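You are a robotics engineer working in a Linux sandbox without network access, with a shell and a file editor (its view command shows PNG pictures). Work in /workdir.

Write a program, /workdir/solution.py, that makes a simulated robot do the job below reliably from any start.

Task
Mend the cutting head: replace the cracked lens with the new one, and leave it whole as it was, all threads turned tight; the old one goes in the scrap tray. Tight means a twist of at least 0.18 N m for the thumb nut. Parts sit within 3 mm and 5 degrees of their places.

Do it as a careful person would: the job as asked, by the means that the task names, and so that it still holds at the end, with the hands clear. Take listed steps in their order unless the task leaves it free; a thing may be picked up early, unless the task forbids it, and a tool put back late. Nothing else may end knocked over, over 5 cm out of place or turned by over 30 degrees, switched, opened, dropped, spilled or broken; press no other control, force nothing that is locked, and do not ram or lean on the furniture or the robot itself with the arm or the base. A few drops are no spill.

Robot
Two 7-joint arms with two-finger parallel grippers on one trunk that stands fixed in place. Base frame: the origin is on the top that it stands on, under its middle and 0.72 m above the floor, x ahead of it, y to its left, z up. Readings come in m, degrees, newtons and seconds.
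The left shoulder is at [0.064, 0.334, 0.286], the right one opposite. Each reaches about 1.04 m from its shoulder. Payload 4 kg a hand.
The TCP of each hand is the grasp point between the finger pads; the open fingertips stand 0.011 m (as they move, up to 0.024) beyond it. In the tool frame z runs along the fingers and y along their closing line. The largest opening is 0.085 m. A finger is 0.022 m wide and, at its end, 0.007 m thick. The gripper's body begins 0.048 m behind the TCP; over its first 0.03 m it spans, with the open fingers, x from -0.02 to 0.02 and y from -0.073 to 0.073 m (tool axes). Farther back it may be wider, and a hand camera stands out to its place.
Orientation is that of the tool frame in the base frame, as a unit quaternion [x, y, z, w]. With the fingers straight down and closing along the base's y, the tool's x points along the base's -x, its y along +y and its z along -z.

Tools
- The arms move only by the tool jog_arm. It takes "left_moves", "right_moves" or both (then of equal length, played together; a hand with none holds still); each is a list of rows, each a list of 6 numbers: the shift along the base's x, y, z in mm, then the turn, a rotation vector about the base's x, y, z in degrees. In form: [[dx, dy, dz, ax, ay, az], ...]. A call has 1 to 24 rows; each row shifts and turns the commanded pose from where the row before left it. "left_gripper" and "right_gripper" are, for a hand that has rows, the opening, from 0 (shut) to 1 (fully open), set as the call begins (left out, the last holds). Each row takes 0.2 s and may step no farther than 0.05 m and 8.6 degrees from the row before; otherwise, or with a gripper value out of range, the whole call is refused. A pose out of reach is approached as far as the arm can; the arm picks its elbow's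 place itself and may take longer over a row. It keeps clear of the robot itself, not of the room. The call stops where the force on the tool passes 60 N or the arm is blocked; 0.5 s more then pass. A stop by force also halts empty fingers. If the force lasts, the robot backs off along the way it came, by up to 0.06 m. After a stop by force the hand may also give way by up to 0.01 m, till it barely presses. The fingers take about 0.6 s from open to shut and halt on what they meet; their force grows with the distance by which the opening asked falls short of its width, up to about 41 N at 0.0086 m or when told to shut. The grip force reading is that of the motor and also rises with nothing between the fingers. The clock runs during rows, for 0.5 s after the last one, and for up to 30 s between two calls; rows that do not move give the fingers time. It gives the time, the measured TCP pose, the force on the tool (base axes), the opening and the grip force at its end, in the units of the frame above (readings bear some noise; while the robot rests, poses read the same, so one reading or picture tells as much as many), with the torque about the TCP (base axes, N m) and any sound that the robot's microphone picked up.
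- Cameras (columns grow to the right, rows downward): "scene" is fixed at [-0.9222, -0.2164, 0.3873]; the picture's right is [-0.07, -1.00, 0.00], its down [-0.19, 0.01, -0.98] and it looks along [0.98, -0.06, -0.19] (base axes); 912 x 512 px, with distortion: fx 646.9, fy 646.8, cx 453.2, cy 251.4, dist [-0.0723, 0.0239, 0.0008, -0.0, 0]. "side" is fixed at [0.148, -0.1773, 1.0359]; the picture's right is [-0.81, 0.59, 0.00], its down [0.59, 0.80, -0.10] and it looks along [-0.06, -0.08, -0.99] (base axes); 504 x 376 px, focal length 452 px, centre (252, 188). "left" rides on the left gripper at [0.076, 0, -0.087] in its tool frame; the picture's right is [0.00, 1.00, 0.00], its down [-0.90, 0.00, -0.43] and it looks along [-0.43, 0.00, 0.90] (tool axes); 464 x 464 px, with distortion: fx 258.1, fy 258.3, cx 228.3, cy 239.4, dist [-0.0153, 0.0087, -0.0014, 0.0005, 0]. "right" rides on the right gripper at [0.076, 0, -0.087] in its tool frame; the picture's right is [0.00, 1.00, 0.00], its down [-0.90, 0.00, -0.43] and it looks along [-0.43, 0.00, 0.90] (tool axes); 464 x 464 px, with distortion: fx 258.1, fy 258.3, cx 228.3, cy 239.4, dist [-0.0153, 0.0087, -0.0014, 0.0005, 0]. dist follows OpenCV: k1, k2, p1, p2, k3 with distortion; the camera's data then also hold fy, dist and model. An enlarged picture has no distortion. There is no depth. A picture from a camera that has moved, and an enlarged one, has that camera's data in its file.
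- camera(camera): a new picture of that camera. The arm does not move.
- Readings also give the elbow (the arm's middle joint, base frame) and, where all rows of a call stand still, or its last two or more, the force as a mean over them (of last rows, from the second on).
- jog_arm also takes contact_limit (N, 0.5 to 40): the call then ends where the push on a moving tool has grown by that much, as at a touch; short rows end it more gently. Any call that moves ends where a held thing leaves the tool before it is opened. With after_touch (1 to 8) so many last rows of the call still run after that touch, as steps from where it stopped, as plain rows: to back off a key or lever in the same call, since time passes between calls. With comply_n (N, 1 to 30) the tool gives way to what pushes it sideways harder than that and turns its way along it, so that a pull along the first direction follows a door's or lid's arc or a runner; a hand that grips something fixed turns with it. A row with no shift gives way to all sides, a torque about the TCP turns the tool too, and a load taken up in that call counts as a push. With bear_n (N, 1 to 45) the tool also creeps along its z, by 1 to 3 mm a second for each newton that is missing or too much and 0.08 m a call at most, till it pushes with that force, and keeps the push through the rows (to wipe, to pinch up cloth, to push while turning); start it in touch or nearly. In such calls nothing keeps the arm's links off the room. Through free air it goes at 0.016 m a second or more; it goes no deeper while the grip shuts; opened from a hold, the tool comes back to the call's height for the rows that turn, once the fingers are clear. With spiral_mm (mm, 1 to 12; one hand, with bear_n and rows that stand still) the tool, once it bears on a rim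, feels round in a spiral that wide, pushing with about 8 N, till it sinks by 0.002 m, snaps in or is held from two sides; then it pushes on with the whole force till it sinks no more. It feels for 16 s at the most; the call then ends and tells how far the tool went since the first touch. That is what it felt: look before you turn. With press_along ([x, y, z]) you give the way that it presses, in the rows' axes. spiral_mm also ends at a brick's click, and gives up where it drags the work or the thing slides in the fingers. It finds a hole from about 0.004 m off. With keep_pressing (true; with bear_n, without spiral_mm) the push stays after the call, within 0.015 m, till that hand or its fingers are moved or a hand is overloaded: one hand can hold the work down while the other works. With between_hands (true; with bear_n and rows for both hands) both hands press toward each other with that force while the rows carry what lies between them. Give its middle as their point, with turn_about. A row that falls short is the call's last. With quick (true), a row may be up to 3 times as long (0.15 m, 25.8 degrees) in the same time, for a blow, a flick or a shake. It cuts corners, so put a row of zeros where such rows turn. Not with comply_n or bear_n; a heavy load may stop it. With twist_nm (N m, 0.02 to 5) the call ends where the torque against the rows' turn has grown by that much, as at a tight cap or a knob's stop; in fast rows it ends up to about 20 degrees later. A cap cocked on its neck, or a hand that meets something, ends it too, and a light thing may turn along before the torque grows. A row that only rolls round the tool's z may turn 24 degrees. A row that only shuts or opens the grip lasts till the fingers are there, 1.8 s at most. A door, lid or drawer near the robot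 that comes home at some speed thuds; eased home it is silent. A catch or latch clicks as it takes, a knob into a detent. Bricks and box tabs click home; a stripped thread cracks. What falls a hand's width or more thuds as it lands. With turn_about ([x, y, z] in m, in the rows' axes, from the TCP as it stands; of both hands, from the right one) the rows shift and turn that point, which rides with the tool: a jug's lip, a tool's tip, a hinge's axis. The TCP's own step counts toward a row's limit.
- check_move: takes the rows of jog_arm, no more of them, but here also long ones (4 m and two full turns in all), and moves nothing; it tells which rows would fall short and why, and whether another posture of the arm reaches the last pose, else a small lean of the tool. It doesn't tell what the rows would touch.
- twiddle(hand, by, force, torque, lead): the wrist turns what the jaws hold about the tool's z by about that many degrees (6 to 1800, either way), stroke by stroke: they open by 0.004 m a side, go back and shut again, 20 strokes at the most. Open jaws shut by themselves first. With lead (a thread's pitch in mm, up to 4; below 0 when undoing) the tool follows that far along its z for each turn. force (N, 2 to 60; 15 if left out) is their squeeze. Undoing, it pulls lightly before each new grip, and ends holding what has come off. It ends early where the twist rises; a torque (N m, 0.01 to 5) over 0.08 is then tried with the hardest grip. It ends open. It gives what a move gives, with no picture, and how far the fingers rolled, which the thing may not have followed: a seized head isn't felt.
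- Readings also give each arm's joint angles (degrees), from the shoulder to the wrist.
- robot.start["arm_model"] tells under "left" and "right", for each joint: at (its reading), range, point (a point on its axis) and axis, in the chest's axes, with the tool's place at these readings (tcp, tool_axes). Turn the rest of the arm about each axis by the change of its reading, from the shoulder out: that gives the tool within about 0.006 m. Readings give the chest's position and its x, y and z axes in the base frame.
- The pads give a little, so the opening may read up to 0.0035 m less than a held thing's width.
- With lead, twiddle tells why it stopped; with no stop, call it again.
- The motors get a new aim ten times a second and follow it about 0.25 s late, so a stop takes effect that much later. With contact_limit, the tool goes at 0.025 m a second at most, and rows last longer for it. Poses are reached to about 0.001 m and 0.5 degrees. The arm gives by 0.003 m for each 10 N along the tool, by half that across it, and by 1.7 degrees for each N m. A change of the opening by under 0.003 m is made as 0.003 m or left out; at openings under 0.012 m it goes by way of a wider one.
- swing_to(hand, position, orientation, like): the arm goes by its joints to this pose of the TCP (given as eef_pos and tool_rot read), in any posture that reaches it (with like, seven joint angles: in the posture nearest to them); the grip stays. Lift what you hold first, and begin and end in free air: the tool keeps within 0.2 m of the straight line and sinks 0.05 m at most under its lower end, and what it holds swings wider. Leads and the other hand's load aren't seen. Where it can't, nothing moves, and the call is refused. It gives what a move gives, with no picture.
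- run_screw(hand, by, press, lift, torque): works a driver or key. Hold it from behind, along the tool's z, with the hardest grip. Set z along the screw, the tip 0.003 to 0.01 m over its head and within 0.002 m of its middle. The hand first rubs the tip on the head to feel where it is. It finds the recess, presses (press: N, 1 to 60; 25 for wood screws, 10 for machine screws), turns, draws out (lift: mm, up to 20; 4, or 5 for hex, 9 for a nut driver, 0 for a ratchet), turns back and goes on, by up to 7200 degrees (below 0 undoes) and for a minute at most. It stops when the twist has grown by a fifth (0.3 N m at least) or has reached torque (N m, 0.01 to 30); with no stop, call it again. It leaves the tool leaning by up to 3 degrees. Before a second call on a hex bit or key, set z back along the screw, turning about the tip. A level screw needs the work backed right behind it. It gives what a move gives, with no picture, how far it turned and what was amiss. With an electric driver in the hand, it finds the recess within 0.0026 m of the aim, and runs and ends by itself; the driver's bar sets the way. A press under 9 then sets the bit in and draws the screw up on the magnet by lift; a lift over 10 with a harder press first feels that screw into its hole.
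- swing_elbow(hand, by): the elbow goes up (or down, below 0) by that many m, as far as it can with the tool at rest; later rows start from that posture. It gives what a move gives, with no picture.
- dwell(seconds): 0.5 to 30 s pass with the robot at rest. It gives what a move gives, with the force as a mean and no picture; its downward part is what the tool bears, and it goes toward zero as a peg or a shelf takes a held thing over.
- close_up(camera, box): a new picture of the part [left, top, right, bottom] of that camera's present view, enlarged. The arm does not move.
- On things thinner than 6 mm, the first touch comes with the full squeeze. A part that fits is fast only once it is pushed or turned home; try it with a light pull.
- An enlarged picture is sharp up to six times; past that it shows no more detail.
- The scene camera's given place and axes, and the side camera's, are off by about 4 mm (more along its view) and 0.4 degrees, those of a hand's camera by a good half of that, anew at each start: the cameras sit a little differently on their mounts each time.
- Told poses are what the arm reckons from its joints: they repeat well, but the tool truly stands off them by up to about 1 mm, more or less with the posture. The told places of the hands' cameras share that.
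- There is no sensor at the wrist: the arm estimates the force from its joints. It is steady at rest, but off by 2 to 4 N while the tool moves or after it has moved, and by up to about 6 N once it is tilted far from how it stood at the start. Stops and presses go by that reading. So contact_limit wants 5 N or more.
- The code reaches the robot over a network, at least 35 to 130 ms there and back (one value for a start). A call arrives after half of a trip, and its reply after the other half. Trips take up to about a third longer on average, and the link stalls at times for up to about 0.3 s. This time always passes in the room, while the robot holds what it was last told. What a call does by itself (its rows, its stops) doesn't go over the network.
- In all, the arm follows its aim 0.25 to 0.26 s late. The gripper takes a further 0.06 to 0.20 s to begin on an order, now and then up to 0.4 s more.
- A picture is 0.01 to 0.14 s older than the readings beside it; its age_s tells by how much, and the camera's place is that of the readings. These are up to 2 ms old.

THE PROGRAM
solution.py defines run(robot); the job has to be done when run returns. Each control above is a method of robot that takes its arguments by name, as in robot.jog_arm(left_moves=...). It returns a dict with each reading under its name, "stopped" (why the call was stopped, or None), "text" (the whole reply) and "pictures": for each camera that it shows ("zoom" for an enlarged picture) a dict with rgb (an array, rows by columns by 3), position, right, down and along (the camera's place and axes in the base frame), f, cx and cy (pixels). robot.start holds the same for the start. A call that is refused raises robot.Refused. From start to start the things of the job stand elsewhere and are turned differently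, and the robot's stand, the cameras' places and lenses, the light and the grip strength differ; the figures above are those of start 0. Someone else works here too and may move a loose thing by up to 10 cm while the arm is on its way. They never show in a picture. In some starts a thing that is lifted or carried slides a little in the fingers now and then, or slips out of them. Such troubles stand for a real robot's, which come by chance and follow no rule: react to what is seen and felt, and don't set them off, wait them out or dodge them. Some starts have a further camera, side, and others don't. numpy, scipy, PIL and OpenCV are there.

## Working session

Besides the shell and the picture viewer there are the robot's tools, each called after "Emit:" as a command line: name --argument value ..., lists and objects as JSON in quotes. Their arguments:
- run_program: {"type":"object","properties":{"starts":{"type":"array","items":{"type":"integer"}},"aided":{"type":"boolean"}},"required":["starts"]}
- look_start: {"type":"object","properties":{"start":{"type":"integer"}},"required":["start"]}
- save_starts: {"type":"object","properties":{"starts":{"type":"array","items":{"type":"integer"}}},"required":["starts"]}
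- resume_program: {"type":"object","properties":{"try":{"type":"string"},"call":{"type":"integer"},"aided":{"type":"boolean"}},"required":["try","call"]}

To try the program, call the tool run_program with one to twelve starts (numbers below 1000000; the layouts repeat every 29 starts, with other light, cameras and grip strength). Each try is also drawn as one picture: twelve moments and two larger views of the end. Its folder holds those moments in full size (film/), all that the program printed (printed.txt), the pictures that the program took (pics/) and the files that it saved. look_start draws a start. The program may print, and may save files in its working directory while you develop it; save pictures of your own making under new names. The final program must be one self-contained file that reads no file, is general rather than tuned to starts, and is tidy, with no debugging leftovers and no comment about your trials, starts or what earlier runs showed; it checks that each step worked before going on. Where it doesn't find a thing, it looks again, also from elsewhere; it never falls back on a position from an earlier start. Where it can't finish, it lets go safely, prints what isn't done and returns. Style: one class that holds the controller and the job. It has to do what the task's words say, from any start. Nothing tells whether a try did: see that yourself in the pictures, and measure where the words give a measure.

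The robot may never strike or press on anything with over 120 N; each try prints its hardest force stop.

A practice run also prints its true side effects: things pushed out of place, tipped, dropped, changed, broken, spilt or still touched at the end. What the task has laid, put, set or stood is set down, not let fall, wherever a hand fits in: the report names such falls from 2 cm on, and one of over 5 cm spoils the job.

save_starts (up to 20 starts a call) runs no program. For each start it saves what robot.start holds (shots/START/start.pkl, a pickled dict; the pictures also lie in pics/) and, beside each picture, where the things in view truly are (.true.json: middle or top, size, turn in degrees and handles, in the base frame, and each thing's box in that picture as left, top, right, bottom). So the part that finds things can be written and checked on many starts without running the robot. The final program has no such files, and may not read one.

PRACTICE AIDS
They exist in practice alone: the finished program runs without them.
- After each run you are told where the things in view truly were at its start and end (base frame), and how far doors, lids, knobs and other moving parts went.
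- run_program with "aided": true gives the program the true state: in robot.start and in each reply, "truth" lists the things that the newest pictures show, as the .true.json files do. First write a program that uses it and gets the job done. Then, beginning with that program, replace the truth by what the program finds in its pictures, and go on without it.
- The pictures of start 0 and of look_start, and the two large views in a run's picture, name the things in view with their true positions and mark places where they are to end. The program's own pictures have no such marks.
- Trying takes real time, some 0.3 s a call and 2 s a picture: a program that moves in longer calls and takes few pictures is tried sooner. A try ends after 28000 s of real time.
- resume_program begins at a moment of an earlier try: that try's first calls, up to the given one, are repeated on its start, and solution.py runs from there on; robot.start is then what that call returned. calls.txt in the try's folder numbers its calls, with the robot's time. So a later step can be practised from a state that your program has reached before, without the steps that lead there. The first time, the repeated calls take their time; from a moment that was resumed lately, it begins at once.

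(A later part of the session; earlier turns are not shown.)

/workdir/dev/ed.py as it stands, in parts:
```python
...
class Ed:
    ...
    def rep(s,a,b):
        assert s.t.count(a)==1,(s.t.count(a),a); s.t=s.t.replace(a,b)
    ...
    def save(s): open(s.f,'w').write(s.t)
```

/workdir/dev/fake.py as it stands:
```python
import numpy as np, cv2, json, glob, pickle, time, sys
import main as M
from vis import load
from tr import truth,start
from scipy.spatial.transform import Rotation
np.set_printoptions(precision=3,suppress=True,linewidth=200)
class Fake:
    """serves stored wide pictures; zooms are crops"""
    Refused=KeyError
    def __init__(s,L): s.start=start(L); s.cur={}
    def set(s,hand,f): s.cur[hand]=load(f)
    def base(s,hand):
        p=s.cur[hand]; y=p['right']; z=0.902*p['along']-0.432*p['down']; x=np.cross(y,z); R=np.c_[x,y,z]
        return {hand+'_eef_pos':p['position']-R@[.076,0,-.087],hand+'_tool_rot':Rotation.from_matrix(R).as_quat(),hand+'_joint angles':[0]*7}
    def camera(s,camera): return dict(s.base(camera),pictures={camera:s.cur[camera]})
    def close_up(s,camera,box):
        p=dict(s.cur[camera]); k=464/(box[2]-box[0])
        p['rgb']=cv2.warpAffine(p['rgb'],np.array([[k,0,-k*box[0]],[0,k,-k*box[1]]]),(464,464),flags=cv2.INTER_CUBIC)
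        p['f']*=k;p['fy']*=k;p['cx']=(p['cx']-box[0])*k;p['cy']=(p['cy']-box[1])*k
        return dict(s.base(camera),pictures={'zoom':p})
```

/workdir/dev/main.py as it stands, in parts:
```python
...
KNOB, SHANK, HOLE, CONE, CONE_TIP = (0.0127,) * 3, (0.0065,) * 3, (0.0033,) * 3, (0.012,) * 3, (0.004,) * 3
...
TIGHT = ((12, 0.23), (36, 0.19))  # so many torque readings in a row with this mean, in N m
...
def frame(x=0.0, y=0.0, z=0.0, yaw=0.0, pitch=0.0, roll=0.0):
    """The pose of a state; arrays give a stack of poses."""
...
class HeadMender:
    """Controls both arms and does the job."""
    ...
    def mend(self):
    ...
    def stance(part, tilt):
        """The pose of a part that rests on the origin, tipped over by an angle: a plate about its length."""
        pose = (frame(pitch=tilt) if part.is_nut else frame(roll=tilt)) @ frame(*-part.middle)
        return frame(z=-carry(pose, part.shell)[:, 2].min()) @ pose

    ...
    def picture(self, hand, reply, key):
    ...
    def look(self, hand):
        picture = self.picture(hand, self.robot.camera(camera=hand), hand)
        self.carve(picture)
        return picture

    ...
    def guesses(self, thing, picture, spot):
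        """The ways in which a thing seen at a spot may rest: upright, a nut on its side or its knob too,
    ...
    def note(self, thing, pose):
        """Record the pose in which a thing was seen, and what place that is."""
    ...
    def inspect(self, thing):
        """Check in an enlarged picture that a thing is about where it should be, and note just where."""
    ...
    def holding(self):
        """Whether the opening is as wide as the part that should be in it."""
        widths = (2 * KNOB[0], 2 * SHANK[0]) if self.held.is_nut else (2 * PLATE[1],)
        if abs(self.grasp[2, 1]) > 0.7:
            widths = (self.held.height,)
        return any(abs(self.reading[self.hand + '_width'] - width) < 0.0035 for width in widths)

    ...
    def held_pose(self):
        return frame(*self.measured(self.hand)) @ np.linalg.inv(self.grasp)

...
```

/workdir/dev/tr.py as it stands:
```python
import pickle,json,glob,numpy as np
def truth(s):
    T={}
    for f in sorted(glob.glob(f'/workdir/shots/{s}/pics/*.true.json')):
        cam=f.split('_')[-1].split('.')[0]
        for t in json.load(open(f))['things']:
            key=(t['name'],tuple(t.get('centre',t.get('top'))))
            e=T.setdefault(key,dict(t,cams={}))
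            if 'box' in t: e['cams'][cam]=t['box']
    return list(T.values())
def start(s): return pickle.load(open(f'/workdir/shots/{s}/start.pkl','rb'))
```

```bash
cd /workdir; sed -n 1060,1505p dev/main.py; cat dev/tail.py; cat dev/ed.py
```

```text
        poses = frame(point[0] + x, point[1] + y, height, yaw)
        off = np.linalg.norm(carry(np.linalg.inv(poses), [point])[:, 0, :2] - (ahead, 0), axis=1)
        good = self.in_reach(self.hand, poses, 0.006) & (off < 4 * spacing)
        good[good] = self.clearance(poses[good], self.moving_points(), widen(self.terrain(), 0.02)) > 0.01
        if not good.any():
            return []
        low, high = yaw[good].min(), yaw[good].max()
        middle, spread = (low + high) / 2, min((high - low) / 2, 80)
        return [poses[good][np.argmin(np.abs(yaw[good] - middle - turn) + 12 * off[good] / spacing)]
                for turn in (spread, 0, -spread)]

    def inspect(self, thing):
        """Check in an enlarged picture that a thing is about where it should be, and note just where."""
        picture = self.zoom(self.hand, carry(thing.pose, thing.shell))
        pose, quality = self.locate(thing, picture, [thing.pose])
        thing.place = None
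        if quality > (0.25 if thing is self.tray else DOUBTFUL):
            self.note(thing, pose)
        return thing.place is not None

    def in_place(self, thing, tolerance):
        before = carry(thing.pose, thing.shell)
        return self.inspect(thing) and np.abs(carry(thing.pose, thing.shell) - before).max() < tolerance

    def locate(self, thing, picture, guesses):
        """The best fit of a thing that rests as one of the guesses does, and its quality. A part that
        fits badly so may lie at another slant."""
        fits = []
        shifts = frame(np.array([0, -0.005, 0.005] if thing.outline == PLATE else [0]))
        for guess in np.concatenate([guess @ shifts for guess in guesses]):
            grounded = carry(guess, thing.shell)[:, 2].min() < 0.016
            height_known = grounded and (picture['hand'] in self.camera_error or thing.outline != PLATE)
            freedom = (0.005, 0.005, 0 if height_known else 0.005, 10, 0, 0)
            pose, quality = self.fit(thing, picture, guess, freedom, level=True)
            quality *= 0.5 + 0.5 * self.has_colour(thing, picture, pose)
            fits.append((frame(z=grounded * (guess[2, 3] - pose[2, 3])) @ pose, quality, grounded))
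        level, level_quality, grounded = max(fits, key=lambda fit: fit[1])
        best, best_quality = level, level_quality
        slants = ((0, 0), (15, 0), (-15, 0), (0, 20), (0, -20)) if thing.seat is not None and self.hand else ()
        for pitch, roll in slants:
            if best_quality > (0.78 if thing.is_nut else 0.85):
                break
            guess = level @ frame(*thing.middle, 0, pitch, roll) @ frame(*-thing.middle)
            pose, quality = self.fit(thing, picture, guess, (0.02, 0.02, 0.02, 20, 20, 20))
            heights = carry(pose, thing.shell)[:, 2]
            raised = (heights - carry(level, thing.shell)[:, 2]).max() > 0.004 or thing.is_nut or not grounded
            if quality > max(best_quality, level_quality + 0.12, 0.62) and raised and self.supported(thing, pose):
                best, best_quality = frame(z=max(-heights.min(), 0)) @ pose, quality
        if thing.is_nut:
            best_quality = (best_quality + self.contrast(thing, picture, best)) / 2
        return best, best_quality * (self.supported(thing, best) and self.has_colour(thing, picture, best))

    def flanks(self, thing, picture, pose, distance):
        """Pixels at a distance within and without a thing's contour."""
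        points, ways = self.contour(thing, pose, picture)
        pixels = project(picture, carry(pose, points))
        along = project(picture, carry(pose, points + 1e-4 * ways)) - pixels
        across = along[:, ::-1] * (-1, 1) / (np.linalg.norm(along, axis=1, keepdims=True) + 1e-12)
        across *= distance * picture['f'] / np.linalg.norm(pose[:3, 3] - picture['position'])
        return np.stack([pixels - across, pixels + across])

    def contrast(self, nut, picture, pose):
        """The share of a nut's contour that is sharply darker within than without, as a shadow's is not."""
        within, without = sample(picture['hsv'][..., 2], self.flanks(nut, picture, pose, 0.0008))
        return (without > 1.5 * within).mean()

    def supported(self, thing, pose):
        """Whether a thing in this pose neither sinks into the bench or the head nor floats in the air."""
        points = carry(pose, thing.shell)
        inner = (points + points.mean(0)) / 2
        sunk = np.median(look_up(self.solids(without=thing), inner) - inner[:, 2])
        below = look_up(widen(self.terrain(without=thing), 0.015), points)
        return points[:, 2].min() > -0.006 and sunk < 0.002 and (points[:, 2] - below).min() < 0.008

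    def has_colour(self, thing, picture, pose):
        """Whether the picture shows the thing's colour just within its contour, and the nozzle's cone in copper."""
        if thing is self.covers[-1]:
            cone = project(picture, carry(pose, [prism(CONE_TIP, 0.027, 0.031)]))
            if not sample(self.mask(picture, 'copper'), cone).any():
                return False
        return sample(self.mask(picture, thing.colour), self.flanks(thing, picture, pose, 0.002))[0].mean() > 0.2

    def measure_head(self):
        """Look at the head's top plate from three sides. That gives its pose as this arm reckons it,
        and how far the camera sits off its told place."""
        plates = [part for part in self.parts if part.place == 'head' and not part.is_nut]
        if not plates:
            return
        plate = plates[-1]
        rows, seen, yaws = [], [], []
        for view in self.views(plate.pose[:3, 3], 0.175, 0.02, 0.015):
            if self.travel(view):
                self.look(self.hand)
                picture = self.zoom(self.hand, carry(plate.pose, plate.shell))
                pose, quality = max((self.fit(plate, picture, plate.pose @ frame(x), (0.005, 0.005, 0.005, 4, 0, 0))
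                                     for x in (0, -0.005, 0.005)), key=lambda fit: fit[1])
                if quality > 0.5:
                    rows.append(np.c_[np.eye(3)[:, :2], -picture['hand_axes']])
                    seen.append(pose[:3, 3] - plate.seat[:3, 3])
                    yaws.append(state_of(np.linalg.inv(self.head.pose) @ pose)[3])
        if len(rows) < 2:
            raise RuntimeError('the head could not be measured')
        rows.append(0.1 * np.eye(5)[2:])
        answer = np.linalg.lstsq(np.vstack(rows), np.concatenate(seen + [np.zeros(3)]), rcond=None)[0]
        self.camera_error[self.hand] = self.camera_error.get(self.hand, 0) + answer[2:]
        self.head.pose = frame(*answer[:2], 0, state_of(self.head.pose)[3] + np.median(yaws))
        self.head_measured_by = self.hand
        for part in self.parts:
            if part.place == 'head':
                part.pose = self.head.pose @ part.seat

    def measure_grasp(self, part):
        """See how the part really lies between the fingers; it may have slid."""
        hand = frame(*self.measured(self.hand))
        expected = hand @ np.linalg.inv(self.planned_grasp)
        picture = self.zoom(self.hand, carry(expected, part.shell))
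        tries = [(expected, (0.003, 0.001, 0.0003, 1, 0, 0))]
        tries += [(expected @ frame(x, 0, z, 0, pitch), (0.005, 0.001, 0.005, 1, 8, 0))
                  for x, z, pitch in itertools.product((0, -0.006, 0.006), (0, -0.005), (0, -10, 10))]
        best = 0.3
        for guess, freedom in tries:
            pose, quality = self.fit(part, picture, guess, freedom)
            slide = np.linalg.norm(carry(pose, [part.middle]) - carry(expected, [part.middle]))
            if quality > best + 0.08 and slide < 0.012:
                best, self.grasp = quality, np.linalg.inv(pose) @ hand
            if best > (0.6 if part.is_nut else 0.7):
                return

    def cracked(self, picture, pose):
        """The cracked glass is dark against its mount; the new one is bright."""
        def brightness(*radii):
            points = np.stack([rim((radius,) * 3, self.old_lens.height, radius / 6)[0] for radius in radii])
            return np.median(sample(picture['rgb'], project(picture, carry(pose, points)))[..., 0])
        return brightness(0.003, 0.005) < 0.72 * brightness(0.0155, 0.0165)

    def contour(self, thing, pose, picture):
        """The edges by which a thing is measured, in its own frame, and the way they run: the silhouette of
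        a nut or the tray; of a plate, the face that is up, with its holes and cone."""
        if thing.outline != PLATE:
            points, ways = silhouette(picture, pose, thing.pieces)
            if thing is self.held:
                aside = np.abs(carry(np.linalg.inv(self.grasp), points)[:, 1])
                return points[aside < aside.max() - 0.0023], ways[aside < aside.max() - 0.0023]
            return points, ways
        if abs(pose[2, 1]) > 0.75:
            side = np.column_stack(combinations((-0.0445, 0.0445), np.sign(pose[2, 1]) * PLATE[1], (0, thing.height)))
            points, ways = silhouette(picture, pose, [side])
            outer, outer_ways = silhouette(picture, pose, thing.pieces)
            cone = outer[:, 2] > thing.height + 0.001
            return np.vstack([points, outer[cone]]), np.vstack([ways, outer_ways[cone]])
        circles = [(CONE, 0)] if thing.colour == 'silver' else []
        if thing is not self.head and thing.place != 'head':
            circles += [(HOLE, STUD), (HOLE, -STUD)]
        edges = [rim(PLATE, thing.height)]
        for circle, x in circles:
            points, normals = rim(circle, thing.height, circle[0] / 3)
            edges.append((points + (x, 0, 0), -normals))
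        points, normals = map(np.vstack, zip(*edges))
        return points, np.cross((0, 0, 1), normals)

    def fit(self, thing, picture, guess, freedom, level=False):
        """Move a thing's contour onto the edges in a picture. `freedom` tells how far each of its six
        coordinates may be off, in its own axes or in level ones. Gives the pose and its quality: the share
        of the contour in view that lies on edges, judged more strictly for a plate on edge, which shows so few."""
        plate = thing.outline == PLATE
        image = picture['rgb'] if plate else cv2.GaussianBlur(self.mask(picture, thing.colour), (0, 0), 1.5)
        toppled = guess[2, 2] < 0.66
        if toppled and thing.colour == 'silver':
            image = np.dstack([image, 0.7 * self.mask(picture, 'copper')])
        scale = picture['f'] / np.linalg.norm(carry(guess, [(0, 0, thing.height)]) - picture['position'])
        middle = frame(*carry(guess, [thing.middle])[0]) if level else guess @ frame(*thing.middle)
        back = np.linalg.inv(middle) @ guess
        spins = thing.is_nut and abs(back[2, 2]) > 0.99
        freedom = np.multiply(freedom, (1, 1, 1, not spins, 1, 1))
        free = np.diag(freedom)[np.flatnonzero(freedom)]
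        change = np.zeros(len(free))

        def pose(change):
            return middle @ frame(*change @ free) @ back

        def pixels(change, offset=0):
            return project(picture, carry(pose(change), points + offset))

        def misses(change):
            return ((pixels(change) - edges) * across).sum(1)[found] / scale

        for reach in (0.007, 0.004, 0.002, 0.001):
            points, ways = self.contour(thing, pose(change), picture)
            along = pixels(change, 1e-4 * ways) - pixels(change)
            along /= np.linalg.norm(along, axis=1, keepdims=True) + 1e-12
            across = along[:, ::-1] * (-1, 1)
            edges, found = self.edges(image, pixels(change), along, across, max(4.0, reach * scale))
            in_view = (sample(picture['fingers'], pixels(change)[None])[0] == 0) | (thing is self.held)
            found &= in_view
            change = least_squares(lambda change: np.r_[misses(change) * 5 / reach, 0.3 * change], change,
                                   loss='cauchy', max_nfev=12).x
        tolerance = max(0.0003 if plate and not toppled else 0.0007, 1.5 / scale) * (2 if thing is self.tray else 1)
        missed = 1 - (np.abs(misses(change)) < tolerance).sum() / max(in_view.sum(), 0.6 * len(points))
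        return pose(change), 1 - missed * (1.4 if plate and toppled else 1)

    @staticmethod
    def edges(image, pixels, along, across, reach):
        """From inside each contour point outward: the first strong change of colour, and whether there is one."""
        steps = np.arange(-reach, reach + 0.01, 0.5)
        probes = pixels[:, None] + steps[:, None] * across[:, None]
        profile = sum(sample(image, probes + k * along[:, None], cv2.BORDER_REPLICATE) for k in (-1, 0, 1)) / 3
        slope = np.linalg.norm(gaussian_filter1d(np.atleast_3d(profile), 1.6, axis=1, order=1, mode='nearest'), axis=2)
        before, here, after = slope[:, :-2], slope[:, 1:-1], slope[:, 2:]
        peaks = (here >= before) & (here > after) & (here > np.maximum(0.016, 0.45 * slope.max(1, keepdims=True)))
        first = np.arange(len(pixels)), peaks.argmax(1)
        curve = np.minimum(before[first] - 2 * here[first] + after[first], -1e-9)
        offset = steps[first[1] + 1] + np.clip(0.25 * (before[first] - after[first]) / curve, -0.5, 0.5)
        return pixels + offset[:, None] * across, peaks.any(1)

    # ---------------------------------------------------------------- gripping

    def grip(self, opening):
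        self.drive([self.aim[self.hand]], **{self.hand + '_gripper': opening / FULL_OPENING})

    def take_hold(self, part):
        self.grip(0)
        self.held = part
        return self.holding()

    def release(self, opening=OPENING):
        self.held = None
        self.grip(opening)

    def holding(self):
        """Whether the opening is as wide as the part that should be in it."""
        widths = (2 * KNOB[0], 2 * SHANK[0]) if self.held.is_nut else (2 * PLATE[1],)
        if abs(self.grasp[2, 1]) > 0.7:
            widths = (self.held.height,)
        return any(abs(self.reading[self.hand + '_width'] - width) < 0.0035 for width in widths)

    def still_held(self):
        """Tells whether the part is still in the fingers; if not, it is noted as lost near the hand."""
        if self.held and not self.holding():
            self.held.place, self.held.pose = None, self.held_pose()
            self.release()
        return self.held is not None

    def held_pose(self):
        return frame(*self.measured(self.hand)) @ np.linalg.inv(self.grasp)

    def moving_points(self):
        if self.held is None:
            return self.hand_model(self.reading[self.hand + '_width'])
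        return np.vstack([self.hand_points, carry(np.linalg.inv(self.grasp), self.held.shell)])

    # ---------------------------------------------------------------- moving

    def measured(self, hand):
        """The hand's state, its yaw counted the way in which the last joint is wound."""
        pose = frame(*self.reading[hand + '_eef_pos'])
        pose[:3, :3] = Rotation.from_quat(self.reading[hand + '_tool_rot']).as_matrix() * (1, -1, -1)
        state = state_of(pose)
        wound = self.bearing(hand, state) - SIDE[hand] * self.reading[hand + '_joint angles'][6]
        state[3] = wound + wrap(state[3] - wound)
        return state

    def unwound(self, pose):
        """The state of a pose, with the yaw that the working hand can turn to."""
        state = state_of(pose)
        state[3] = self.bearing(self.hand, pose[:3, 3] + WRIST * pose[:3, 2]) + self.wrist_turn(self.hand, pose)
        return state

    @staticmethod
    def station(hand, number):
        x, y, yaw = STATIONS[number]
        return frame(x, SIDE[hand] * y, STATION_HEIGHT, SIDE[hand] * yaw)

    def rows(self, hand, states):
        poses = frame(*np.vstack([self.aim[hand], states]).T)
        turns = Rotation.from_matrix(poses[1:, :3, :3] @ np.swapaxes(poses[:-1, :3, :3], 1, 2))
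        return np.c_[1000 * np.diff(poses[:, :3, 3], axis=0), turns.as_rotvec(degrees=True)].tolist()

    def move_both(self, goals):
        count = max(len(line(self.aim[hand], goal, 0.03, 8.4)) for hand, goal in goals.items())
        paths = {hand: self.rows(hand, np.linspace(self.aim[hand], goals[hand], count + 1)[1:]) for hand in SIDE}
        for first in range(0, count, 24):
            moves = {hand + '_moves': rows[first:first + 24] for hand, rows in paths.items()}
            self.reading.update(self.robot.jog_arm(**moves))
            if self.reading['stopped']:
                raise RuntimeError('an arm was stopped while looking round')
        self.aim = {hand: self.measured(hand) for hand in SIDE}

    def drive(self, states, **options):
        """Send the working hand through the states, one row each. Tells whether it was not stopped.
        A hand that has lost its part stays where it is till it lets go."""
        hand = self.hand
        for first in range(0, len(states), 24):
            if self.held and not self.holding():
                return False
            part = np.array(states[first:first + 24])
            self.reading.update(self.robot.jog_arm(**{hand + '_moves': self.rows(hand, part)}, **options))
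            if 'out of reach' in self.reading['text']:
                self.aim[hand] = self.measured(hand)
                return False
            if self.reading['stopped']:
                way = np.vstack([np.linspace(a, b, 20) for a, b in zip([self.aim[hand], *part], part)])
                gaps = np.linalg.norm((way - self.measured(hand)) * np.repeat((1000, 1), 3), axis=1)
                self.aim[hand] = way[gaps.argmin()]
                return False
            self.aim[hand] = part[-1]
        return True

    def resync(self):
        """In free air: draw the reckoned aim toward where the hand really stands."""
        self.aim[self.hand] = self.aim[self.hand] + 0.7 * (self.measured(self.hand) - self.aim[self.hand])

    def glide(self, pose):
        self.drive(line(self.aim[self.hand], self.unwound(pose), 0.012, 6))
        self.resync()

    def rise(self, height):
        start = self.aim[self.hand]
        self.drive(line(start, start + (0, 0, height, 0, 0, 0), 0.008, 6))
        self.resync()

    def align(self, pose, tolerance=0.0004):
        for _ in range(3):
            error = np.abs(self.measured(self.hand) - self.unwound(pose))
            if np.hypot(*error[:2]) < tolerance and error[2] < 0.0012 and error[3:].max() < 1500 * tolerance:
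                return
            self.glide(pose)

    def lower(self, pose, step, force=7):
        """Go down to a pose, but stop at a touch. Gives the height that is left."""
        goal = self.unwound(pose)
        left = np.inf
        for _ in range(4):
            free = self.drive(line(self.aim[self.hand], goal, step, 6), contact_limit=force)
            before, left = left, self.measured(self.hand)[2] - goal[2]
            if free or left < 0.002 or before - left < 0.0007 or self.held and not self.holding():
                break
        return left

    def first_short(self, states):
        """The first of the states that the robot says it would not reach, or None."""
        text = self.robot.check_move(**{self.hand + '_moves': self.rows(self.hand, states[:24])})['text']
        if 'fall short' not in text:
            return None
        return int(re.search(r'fall short\D*(\d+)', text).group(1)) - 1

    def travel(self, goal, then=None):
        """Go to a pose by up to three straight legs that keep clear of everything, provided that the
        pose `then` is in reach from there. Tells whether there was such a way."""
        self.raise_elbow()
        start, end = self.aim[self.hand], self.unwound(goal)
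        places = [middle + shift for middle in (start[:2], end[:2], (start[:2] + end[:2]) / 2)
                  for shift in ((0, 0), *rim((0.07,) * 3, spacing=1)[0][:, :2])]
        nodes = np.array([start, end] + [(*place, z, *turn) for place in places for turn in (start[3:], end[3:])
                                         for z in (max(start[2], end[2]), 0.2, 0.345)])
        costs = cdist(*[nodes * np.repeat((1, 0.001), 3)] * 2) + 0.03 * (1 - np.eye(len(nodes)))
        weighed = np.eye(len(nodes), dtype=bool)
        points, tight = self.moving_points(), self.terrain()
        roomy = np.maximum(widen(tight, 0.012), widen(tight * (tight > 0.13) * (tight < POST), 0.035)) + 0.008
        refusals = 0
        while refusals < 8:
            totals = costs[0][:, None] + costs + costs[:, 1]
            route = (0, *np.unravel_index(totals.argmin(), totals.shape), 1)
            legs = [leg for leg in zip(route, route[1:]) if leg[0] != leg[1]]
            if np.isinf(totals.min()):
                break
            leg = next((leg for leg in (legs[-1], *legs) if not weighed[leg]), None)
            if leg:
                costs[leg] += self.toll(*nodes[list(leg)], points, tight, roomy)
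                weighed[leg] = True
                continue
            checks = [np.linspace(*nodes[list(leg)], 7)[1:] for leg in legs]
            short = self.first_short(np.vstack(checks + ([] if then is None else [self.unwound(then)])))
            if short is None:
                return self.follow([nodes[leg[1]] for leg in legs])
            if short >= 6 * len(legs):
                break
            costs[legs[short // 6]] = np.inf
            refusals += 1
        return False

    def toll(self, start, end, points, tight, roomy):
        """What a leg costs beyond its length: a little where it is cramped, all where it is blocked."""
        poses = frame(*line(start, end, 0.012, 6).T)
        if not self.in_reach(self.hand, poses).all():
            return np.inf
        if np.allclose(start[[0, 1, 3]], end[[0, 1, 3]]) and end[2] > start[2]:
            return 0
        cramped = poses[self.clearance(poses, points, roomy) < 0]
        return np.inf if (self.clearance(cramped, points, tight) < 0.003).any() else 0.04 * len(cramped)

    def follow(self, corners):
        states = []
        for start, end in zip([self.aim[self.hand], *corners], corners):
            states += [*line(start, end, 0.02 if self.held else 0.03, 8), end]
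        if not self.drive(states[:-1]) and self.reading['stopped'] and (self.held is None or self.holding()):
            raise RuntimeError('the arm met something on its way')
        self.resync()
        self.raise_elbow()
        return True

    def raise_elbow(self):
        """The elbow sinks sideways as the hand rolls to and fro; bring it back up, the sooner the lower it is."""
        low = self.reading[self.hand + '_elbow'][2] < LOW_ELBOW
        if abs(self.reading[self.hand + '_joint angles'][2]) > (25 if low else 55):
            self.reading.update(self.robot.swing_elbow(hand=self.hand, by=0.2))

    def take_turn(self, hand, work):
        """Make this hand the working one. The other arm folds back, leaning away from the work."""
        idle = OTHER[hand]
        facing = np.clip(-SIDE[idle] * self.bearing(idle, work[:3, 3]), -25, 40)
        near = np.linalg.norm(work[:2, 3] - self.shoulder[idle][:2]) < 0.18
        if hand == self.hand and not (near and abs(facing - self.folded[idle]) > 10):
            return
        if self.hand and not self.travel(self.station(self.hand, 0)):
            raise RuntimeError('the arm finds no way back')
        joints = (FOLDED + (facing, 0, 0, 0, 0, 0, 0)).tolist()
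        self.swing(idle, self.forward(idle, joints), joints)
        self.folded[idle] = facing
        if self.folded.pop(hand, None) is not None:
            self.swing(hand, self.station(hand, 0), self.rest[hand])
        self.hand = hand
        self.grip(OPENING)

    def swing(self, hand, pose, joints):
        orientation = Rotation.from_matrix(pose[:3, :3] * (1, -1, -1)).as_quat()
        self.reading.update(self.robot.swing_to(hand=hand, position=pose[:3, 3].tolist(),
                                                orientation=orientation.tolist(), like=list(joints)))
        self.aim[hand] = self.measured(hand)
        if self.reading['stopped']:
            raise RuntimeError(f'the {hand} arm was stopped in its swing')

    def forward(self, hand, joints):
        """The hand's pose at these joint angles."""
        model = self.robot.start['arm_model'][hand]
        pose = frame(*self.chest)
        for angle, rest, point, axis in zip(joints, model['at'], np.array(model['point']), np.array(model['axis'])):
            turn = np.eye(4)
            turn[:3, :3] = Rotation.from_rotvec(axis * (angle - rest), degrees=True).as_matrix()
            pose = pose @ frame(*point) @ turn @ frame(*-point)
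        tool = frame(*model['tcp'])
        tool[:3, :3] = np.transpose(model['tool_axes']) * (1, -1, -1)
        return pose @ tool


def run(robot):
    HeadMender(robot).mend()


# ======================= development harness
import sys, time, traceback
def _fmt(a,n=1): return '['+' '.join(('%.'+str(n)+'f')%v for v in np.ravel(a))+']'
def _st(s): return _fmt(np.asarray(s)*[1e3,1e3,1e3,1,1,1])
class _Log:
    def __init__(s,robot): s._r=robot; s.start=robot.start; s.Refused=robot.Refused; s.n=0; s.p=0; s.m=None; s.truth={}
    def __getattr__(s,name):
        def call(**k):
            s.n+=1
            try: r=getattr(s._r,name)(**k)
            except s.Refused as e: print('#%d REFUSED'%s.n,name,k if name!='jog_arm' else '',e); raise
            h=k.get('hand') or k.get('camera') or ('left' if 'left_moves' in k else 'right')
            who='<'.join([f.name for f in traceback.extract_stack()[-2::-1] if f.name not in('drive','w','call')][:2])
            ex=' '.join(l for l in r['text'].split('\n') if not l.startswith(("left_","right_","chest","clock","left joints","right joints")))
            if name=='check_move':
                if 'every row' not in r['text']: print('#%d check(%s) %d rows:'%(s.n,who,len(k[h+'_moves'])),ex[:330])
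            elif name in('camera','close_up'):
                s.truth=r.get('truth',[]); s.p+=1; print('#%d pic %d'%(s.n,s.p),h,who)
            else:
                if s.m: s.m.reading.update(r)
                o={a:b for a,b in k.items() if 'moves' not in a and a not in('hand','position','orientation','like')}
                print('#%d %.0fs %s %s'%(s.n,r['clock'],h[0],who),_st(s.m.measured(h)),'F',_fmt(r[h+'_force']),'T%.2f'%r[h+'_ft_torque'][2],'w%.1f'%(r[h+'_width']*1e3),'j3,7',_fmt(np.array(r[h+'_joint angles'])[[2,6]],0),'e%.0f'%(r[h+'_elbow'][2]*100),'STOP' if r['stopped'] else '',ex[:200])
            return r
        return call
def _wrap(name,show):
    f=getattr(HeadMender,name)
    def w(s,*a,**k):
        t=time.process_time(); r=f(s,*a,**k); txt=show(s,r,*a)
        if txt is not None: print('   >',name,txt,'cpu%.1f'%(time.process_time()-t))
        return r
    setattr(HeadMender,name,w)
def _tr(s,th,pose):
    n='thumb nut' if th.is_nut else 'nozzle block' if th is s.head else th.name
    c=[t for t in s.robot.truth if t['name']==n]
    if not c: return ''
    t=min(c,key=lambda t:np.linalg.norm(t['centre'][:2]-pose[:2,3]))
    return 'TRUE %s z%.0f yaw%d tilt%d'%(_fmt(np.array(t['centre'][:2])*1e3,0),t['foot_top_z'][0]*1e3,t['yaw'],t['tilt'])
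_wrap('fit',lambda s,r,th,p,g,f:None if any(x.name=='locate' for x in traceback.extract_stack()) or (th is s.held and f[4]) else 'p%d %s %s q%.2f d%s %s'%(s.robot.p,th.name,_st(state_of(r[0])),r[1],_st(state_of(np.linalg.inv(g)@r[0])),_tr(s,th,r[0])))
_wrap('locate',lambda s,r,th,p,g:'p%d %s %s q%.2f %s'%(s.robot.p,th.name,_st(state_of(r[0])),r[1],_tr(s,th,r[0]@frame(0,0,th.height/2))))
_wrap('measure_grasp',lambda s,r,p:'%s'%_st(state_of(s.grasp)))
_wrap('approach',lambda s,r,p,pl:'%s -> %s via %s grasp %s'%(p.name,pl,r,_st(state_of(s.grasp)) if r else ''))
_wrap('pick',lambda s,r,p:'%s %s'%(p.name,r))
_wrap('put',lambda s,r,p,pl:'%s %s now %s'%(p.name,pl,p.place))
_wrap('push',lambda s,r,p,h:'%s %s %s'%(p.name,h,r))
_wrap('search',lambda s,r,p:'%s'%p.name)
_wrap('screw',lambda s,r,*a:'%s idle %.2f'%(r,np.mean(s.idle_twists[s.hand])))
_wrap('travel',lambda s,r,g,*a:None if r else 'FAILED '+_st(state_of(g)))
_wrap('measure_head',lambda s,r:'%s cam %s'%(_st(state_of(s.head.pose)),_fmt(s.camera_error[s.hand]*1e3)))
def _map(m,name):
    h=m.terrain(); im=cv2.applyColorMap((np.sqrt(np.clip(h/0.3,0,1))*255).astype(np.uint8),cv2.COLORMAP_JET); im[(m.bench==0)&(h==0)]=60
    cv2.imwrite(name,im[::-1,::-1])
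_wrap('choose_hand',lambda s,r:_map(s,'map0.png'))
def run(robot):
    out=sys.stdout; sys.stdout=open('log.txt','w',buffering=1)
    L=_Log(robot); m=L.m=HeadMender(L)
    try: m.mend(); _map(m,'map1.png')
    except Exception: print(traceback.format_exc()); print(traceback.format_exc()[-300:],file=out)
    sys.stdout=out; m.report()
import re
class Ed:
    def __init__(s,f='/workdir/dev/main.py'): s.f=f; s.t=open(f).read()
    def rep(s,a,b):
        assert s.t.count(a)==1,(s.t.count(a),a); s.t=s.t.replace(a,b)
    def fn(s,name,new):
        m=re.search(r'^(    @staticmethod\n)?    def %s\(.*?(?=^    def |^    @|^    # ----|^\n^def )'%name,s.t,re.S|re.M); assert m,name
        s.t=s.t[:m.start()]+(new.strip('\n')+'\n\n' if new else '')+s.t[m.end():]
    def save(s): open(s.f,'w').write(s.t)
```

```bash
cd /workdir/dev; cat > e_.py <<'EOF'
from ed import Ed
e=Ed()
e.rep("TIGHT = ((12, 0.23), (36, 0.19))  # so many torque readings in a row with this mean, in N m\n",
      "LEAST_TWIST = 0.18\nTIGHT = ((12, 0.23), (36, 0.19), (200, 0.1))  # tightening ends at so many torque readings with this mean, in N m\n")
e.rep("""is_nut=outline == KNOB, pose=None, place=None, tight=True, misses=0, balks=Counter())""",
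      """is_nut=outline == KNOB, pose=None, place=None, tight=True, twist=np.inf,
                               misses=0, balks=Counter())""")
e.rep("""        undone += [f'the {nut.name} is not tightened' for nut in self.nuts if not nut.tight]
""","""        undone += [f'the {nut.name} is not tight' for nut in self.nuts if not nut.tight or nut.twist < LEAST_TWIST]
""")
e.rep("""                if any(len(twists) >= count and np.mean(twists[-count:]) >= twist for count, twist in TIGHT):
                    return True
""","""                for count, enough in TIGHT:
                    nut.twist = np.mean(twists[-count:])
                    if len(twists) >= count and nut.twist >= enough:
                        return True
""")
e.save()
EOF
python3 e_.py; diff main_031.py main.py; awk 'length>120' main.py; ls; ls ../shots | head -30; sed -n 1,40p s2.py
```

```text
47c47,48
< TIGHT = ((12, 0.23), (36, 0.19))  # so many torque readings in a row with this mean, in N m
---
> LEAST_TWIST = 0.18
> TIGHT = ((12, 0.23), (36, 0.19), (200, 0.1))  # tightening ends at so many torque readings with this mean, in N m
235c236,237
<                                is_nut=outline == KNOB, pose=None, place=None, tight=True, misses=0, balks=Counter())
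---
>                                is_nut=outline == KNOB, pose=None, place=None, tight=True, twist=np.inf,
>                                misses=0, balks=Counter())
261c263
<         undone += [f'the {nut.name} is not tightened' for nut in self.nuts if not nut.tight]
---
>         undone += [f'the {nut.name} is not tight' for nut in self.nuts if not nut.tight or nut.twist < LEAST_TWIST]
520,521c522,525
<                 if any(len(twists) >= count and np.mean(twists[-count:]) >= twist for count, twist in TIGHT):
<                     return True
---
>                 for count, enough in TIGHT:
>                     nut.twist = np.mean(twists[-count:])
>                     if len(twists) >= count and nut.twist >= enough:
>                         return True
a.png
base.py
e_.py
ed.py
fake.py
kin.py
lg.sh
m0.png
m12.png
m18.png
m24.png
m6.png
main.py
main_013.py
main_014.py
main_015.py
main_016.py
main_017.py
main_022.py
main_027.py
main_029.py
main_031.py
masks.py
mc.py
mc2.py
mk.sh
mont.py
old.py
pic.py
res.py
rp.py
s2.py
sum.sh
t.py
t1.py
t10.py
t11.py
t12.py
t2.py
t3.py
t4.py
t5.py
t6.py
t7.py
t8.py
t9.py
t_.py
tail.py
tq.py
tq2.py
tr.py
vis.py
0
1
10
11
12
13
14
15
16
17
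18
19
2
20
21
22
23
24
25
26
27
28
3
4
5
6
7
8
9
"""state rebuilt from map0.png and the log"""
from fake import *
import re
U=np.array([1e3,1e3,1e3,1,1,1]); V=lambda s:M.frame(*np.array(s.split(),float)/U)
S=lambda p:(M.state_of(p)*U).round().astype(int).tolist()
LUT=cv2.applyColorMap(np.arange(256,dtype=np.uint8)[:,None],cv2.COLORMAP_JET)[:,0].astype(int)
def setup(run):
    L=int(run.split('start')[1])%29; r=Fake(L); m=M.HeadMender(r); log=open('../runs/%s/log.txt'%run).read()
    im=cv2.imread('../runs/%s/map0.png'%run)[::-1,::-1].astype(int); key=lambda a:a[...,0]*65536+a[...,1]*256+a[...,2]
    d=dict(zip(key(LUT),range(256))); h=np.vectorize(lambda k:d.get(k,-1))(key(im))
    m.bench=(h>=0).astype(np.float32); m.relief=np.where(h>=0,(h/255)**2*.3,.275).astype(np.float32)
    for th in (m.head,m.tray,m.new_lens):
        g=[x for x in re.findall(r'locate p\d+ %s \[(.*?)\] q([\d.]+)'%th.name,log) if float(x[1])>=.4]; m.note(th,V(g[0][0]))
    for part in (m.old_lens,*m.covers,*m.nuts): part.place,part.pose='head',m.head.pose@part.seat
    m.relief[M.widen(m.solids(),.006)>0]=0; m.crest=M.widen(m.clutter(),.06)
    g=re.search(r'(\w) follow<travel.*\n(?:.*\n)*?.*measure_head \[(.*?)\] cam \[(.*?)\]',log); m.hand=m.fitter='left' if g.group(1)=='l' else 'right'
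    m.head.pose=V(g.group(2)); m.camera_error[m.hand]=np.array(g.group(3).split(),float)/1e3
    for part in (m.old_lens,*m.covers,*m.nuts): part.pose=m.head.pose@part.seat
    return r,m,None
```

```bash
cd /workdir/dev; cat fake.py | head -60; ls ../runs | tail -14; ls ../shots/0 ../shots/0/pics
```

```text
import numpy as np, cv2, json, glob, pickle, time, sys
import main as M
from vis import load
from tr import truth,start
from scipy.spatial.transform import Rotation
np.set_printoptions(precision=3,suppress=True,linewidth=200)
class Fake:
    """serves stored wide pictures; zooms are crops"""
    Refused=KeyError
    def __init__(s,L): s.start=start(L); s.cur={}
    def set(s,hand,f): s.cur[hand]=load(f)
    def base(s,hand):
        p=s.cur[hand]; y=p['right']; z=0.902*p['along']-0.432*p['down']; x=np.cross(y,z); R=np.c_[x,y,z]
        return {hand+'_eef_pos':p['position']-R@[.076,0,-.087],hand+'_tool_rot':Rotation.from_matrix(R).as_quat(),hand+'_joint angles':[0]*7}
    def camera(s,camera): return dict(s.base(camera),pictures={camera:s.cur[camera]})
    def close_up(s,camera,box):
        p=dict(s.cur[camera]); k=464/(box[2]-box[0])
        p['rgb']=cv2.warpAffine(p['rgb'],np.array([[k,0,-k*box[0]],[0,k,-k*box[1]]]),(464,464),flags=cv2.INTER_CUBIC)
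        p['f']*=k;p['fy']*=k;p['cx']=(p['cx']-box[0])*k;p['cy']=(p['cy']-box[1])*k
        return dict(s.base(camera),pictures={'zoom':p})
029_start173
030_start168
031_start174
031_start175
031_start176
031_start177
031_start178
031_start179
031_start180
031_start181
031_start182
031_start183
031_start184
031_start185
../shots/0:
pics
start.pkl

../shots/0/pics:
000_left.json
000_left.png
000_left.true.json
000_right.json
000_right.png
000_right.true.json
000_scene.json
000_scene.png
000_scene.true.json
000_side.json
000_side.png
000_side.true.json
```

```bash
cd /workdir/dev; cat > fz.py <<'EOF'
from fake import *
import traceback, collections, warnings
warnings.simplefilter('error')
rng=np.random.default_rng(int(sys.argv[1]))
r=Fake(0); m=M.HeadMender(r); m.hand=m.fitter='right'
r.cur['right']=dict(r.start['pictures']['right'])
for k in ('position','right','down','along'): r.cur['right'][k]=np.array(r.cur['right'][k])
m.note(m.head,M.frame(.177,-.276,0,20)); m.note(m.tray,M.frame(.4,-.5,0,20))
m.look('right')
errs=collections.Counter(); t=time.time(); n=0
while time.time()-t<200:
    th=[m.tray,*m.parts][rng.integers(8)]
    c=r.cur['right']['position']
    sc=rng.choice([.03,.1,.3,.8])
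    z=rng.choice([0,0,.05,.1,c[2]-.09,c[2]-.03])
    th.pose=M.frame(c[0]+rng.normal()*sc,c[1]+rng.normal()*sc,z,rng.uniform(0,360))@(m.stance(th,rng.choice([0,0,90,-90,52,180,126])) if th is not m.tray else np.eye(4))
    th.place='bench'; p0=th.pose; n+=1
    try: m.inspect(th)
    except Exception as e:
        tb=traceback.extract_tb(e.__traceback__); f=[x for x in tb if 'main.py' in x.filename][-1]
        key=(type(e).__name__,str(e)[:70],f.name,f.lineno); 
        ray=p0[:3,3]-c
        if errs[key]<3: print(key,th.name,'depth',round(ray@r.cur['right']['along'],3),'x,y',(np.array([ray@r.cur['right']['right'],ray@r.cur['right']['down']])/abs(ray@r.cur['right']['along'])).round(2))
        errs[key]+=1
    th.place=None
    m.note(m.tray,M.frame(.4,-.5,0,20))
print(n,errs)
EOF
python3 fz.py 1
```

```text
('RuntimeWarning', 'invalid value encountered in divide', 'silhouette', 160) first thumb nut depth -0.243 x,y [-0.42 -2.26]
('error', 'OpenCV(4.12.0) /io/opencv/modules/imgproc/src/imgwarp.cpp:1703: error:', 'sample', 168) nozzle block depth 0.14 x,y [-0.14 -2.29]
('RuntimeWarning', 'invalid value encountered in divide', 'silhouette', 160) window cell depth -0.069 x,y [  9.71 -14.58]
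('RuntimeWarning', 'invalid value encountered in divide', 'silhouette', 160) second thumb nut depth -0.067 x,y [  8.05 -14.95]
('error', 'OpenCV(4.12.0) /io/opencv/modules/imgproc/src/imgwarp.cpp:1703: error:', 'sample', 168) nozzle block depth 0.178 x,y [0.21 1.88]
('error', 'OpenCV(4.12.0) /io/opencv/modules/imgproc/src/imgwarp.cpp:1703: error:', 'sample', 168) nozzle block depth 0.258 x,y [-2.12 -0.7 ]
1579 Counter({('RuntimeWarning', 'invalid value encountered in divide', 'silhouette', 160): 202, ('error', 'OpenCV(4.12.0) /io/opencv/modules/imgproc/src/imgwarp.cpp:1703: error:', 'sample', 168): 3})Exception ignored in: <_io.FileIO name='/workdir/shots/0/start.pkl' mode='rb' closefd=True>
Traceback (most recent call last):
  File "/workdir/dev/tr.py", line 11, in start
    def start(s): return pickle.load(open(f'/workdir/shots/{s}/start.pkl','rb'))
ResourceWarning: unclosed file <_io.BufferedReader name='/workdir/shots/0/start.pkl'>
```

```bash
cd /workdir/dev; cat > e_.py <<'EOF'
from ed import Ed
e=Ed()
e.rep('''        fits badly so may lie at another slant."""
        fits = []
''','''        fits badly so may lie at another slant."""
        ray = guesses[0][:3, 3] - picture['position']
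        if ray @ picture['along'] < np.cos(np.radians(HALF_VIEW)) * np.linalg.norm(ray):
            return guesses[0], 0
        fits = []
''')
e.rep("FINGERS_IN_VIEW = 0.07","HALF_VIEW = 53  # from the camera's axis to the corners of its picture\nFINGERS_IN_VIEW = 0.07")
e.rep('''    def mend(self):
        try:''','''    def mend(self):
        troubles = (RuntimeError, ValueError, cv2.error, self.robot.Refused)
        try:''')
e.t=e.t.replace("except (RuntimeError, self.robot.Refused) as trouble:","except troubles as trouble:")
e.save()
EOF
python3 e_.py; nproc; (python3 fz.py 1 2>/dev/null & python3 fz.py 2 2>/dev/null; wait)
```

```text
2
2277 Counter()
2377 Counter()
```

```bash
cd /workdir/dev; cat > e_.py <<'EOF'
from ed import Ed
e=Ed()
e.rep('''        if self.held and not self.holding():
            self.held.place, self.held.pose = None, self.held_pose()
''','''        if self.held and not self.holding():
            print(f'The {self.held.name} has slipped out of the fingers.')
            self.held.place, self.held.pose = None, self.held_pose()
''')
e.rep('''            part.tight = True
        elif place''','''            part.tight = True
            print(f'The {part.name} is turned down with {part.twist:.2f} N m.')
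        elif place''')
e.save()
EOF
python3 e_.py; awk 'length>120' main.py; python3 -m pyflakes main.py 2>&1 | head; cp main.py main_032.py; cp main.py ../solution.py; cd ..; python3 -c "import solution"; grep -n "truth\|open(" solution.py; head -20 runs/031_start174/calls.txt | cut -c1-200
```

```text
python3.13: No module named pyflakes
1 0.8 s jog_arm
2 1.6 s jog_arm
3 6.8 s jog_arm
4 6.9 s camera
5 9.8 s close_up
6 10.8 s camera
7 12.2 s close_up
8 13.1 s close_up
9 15.6 s jog_arm
10 15.7 s camera
11 15.8 s camera
12 20.1 s jog_arm
13 20.2 s camera
14 20.4 s camera
15 22.7 s jog_arm
16 28.5 s swing_to
17 29.8 s jog_arm
18 30.1 s check_move
19 35.3 s jog_arm
20 35.4 s camera
```

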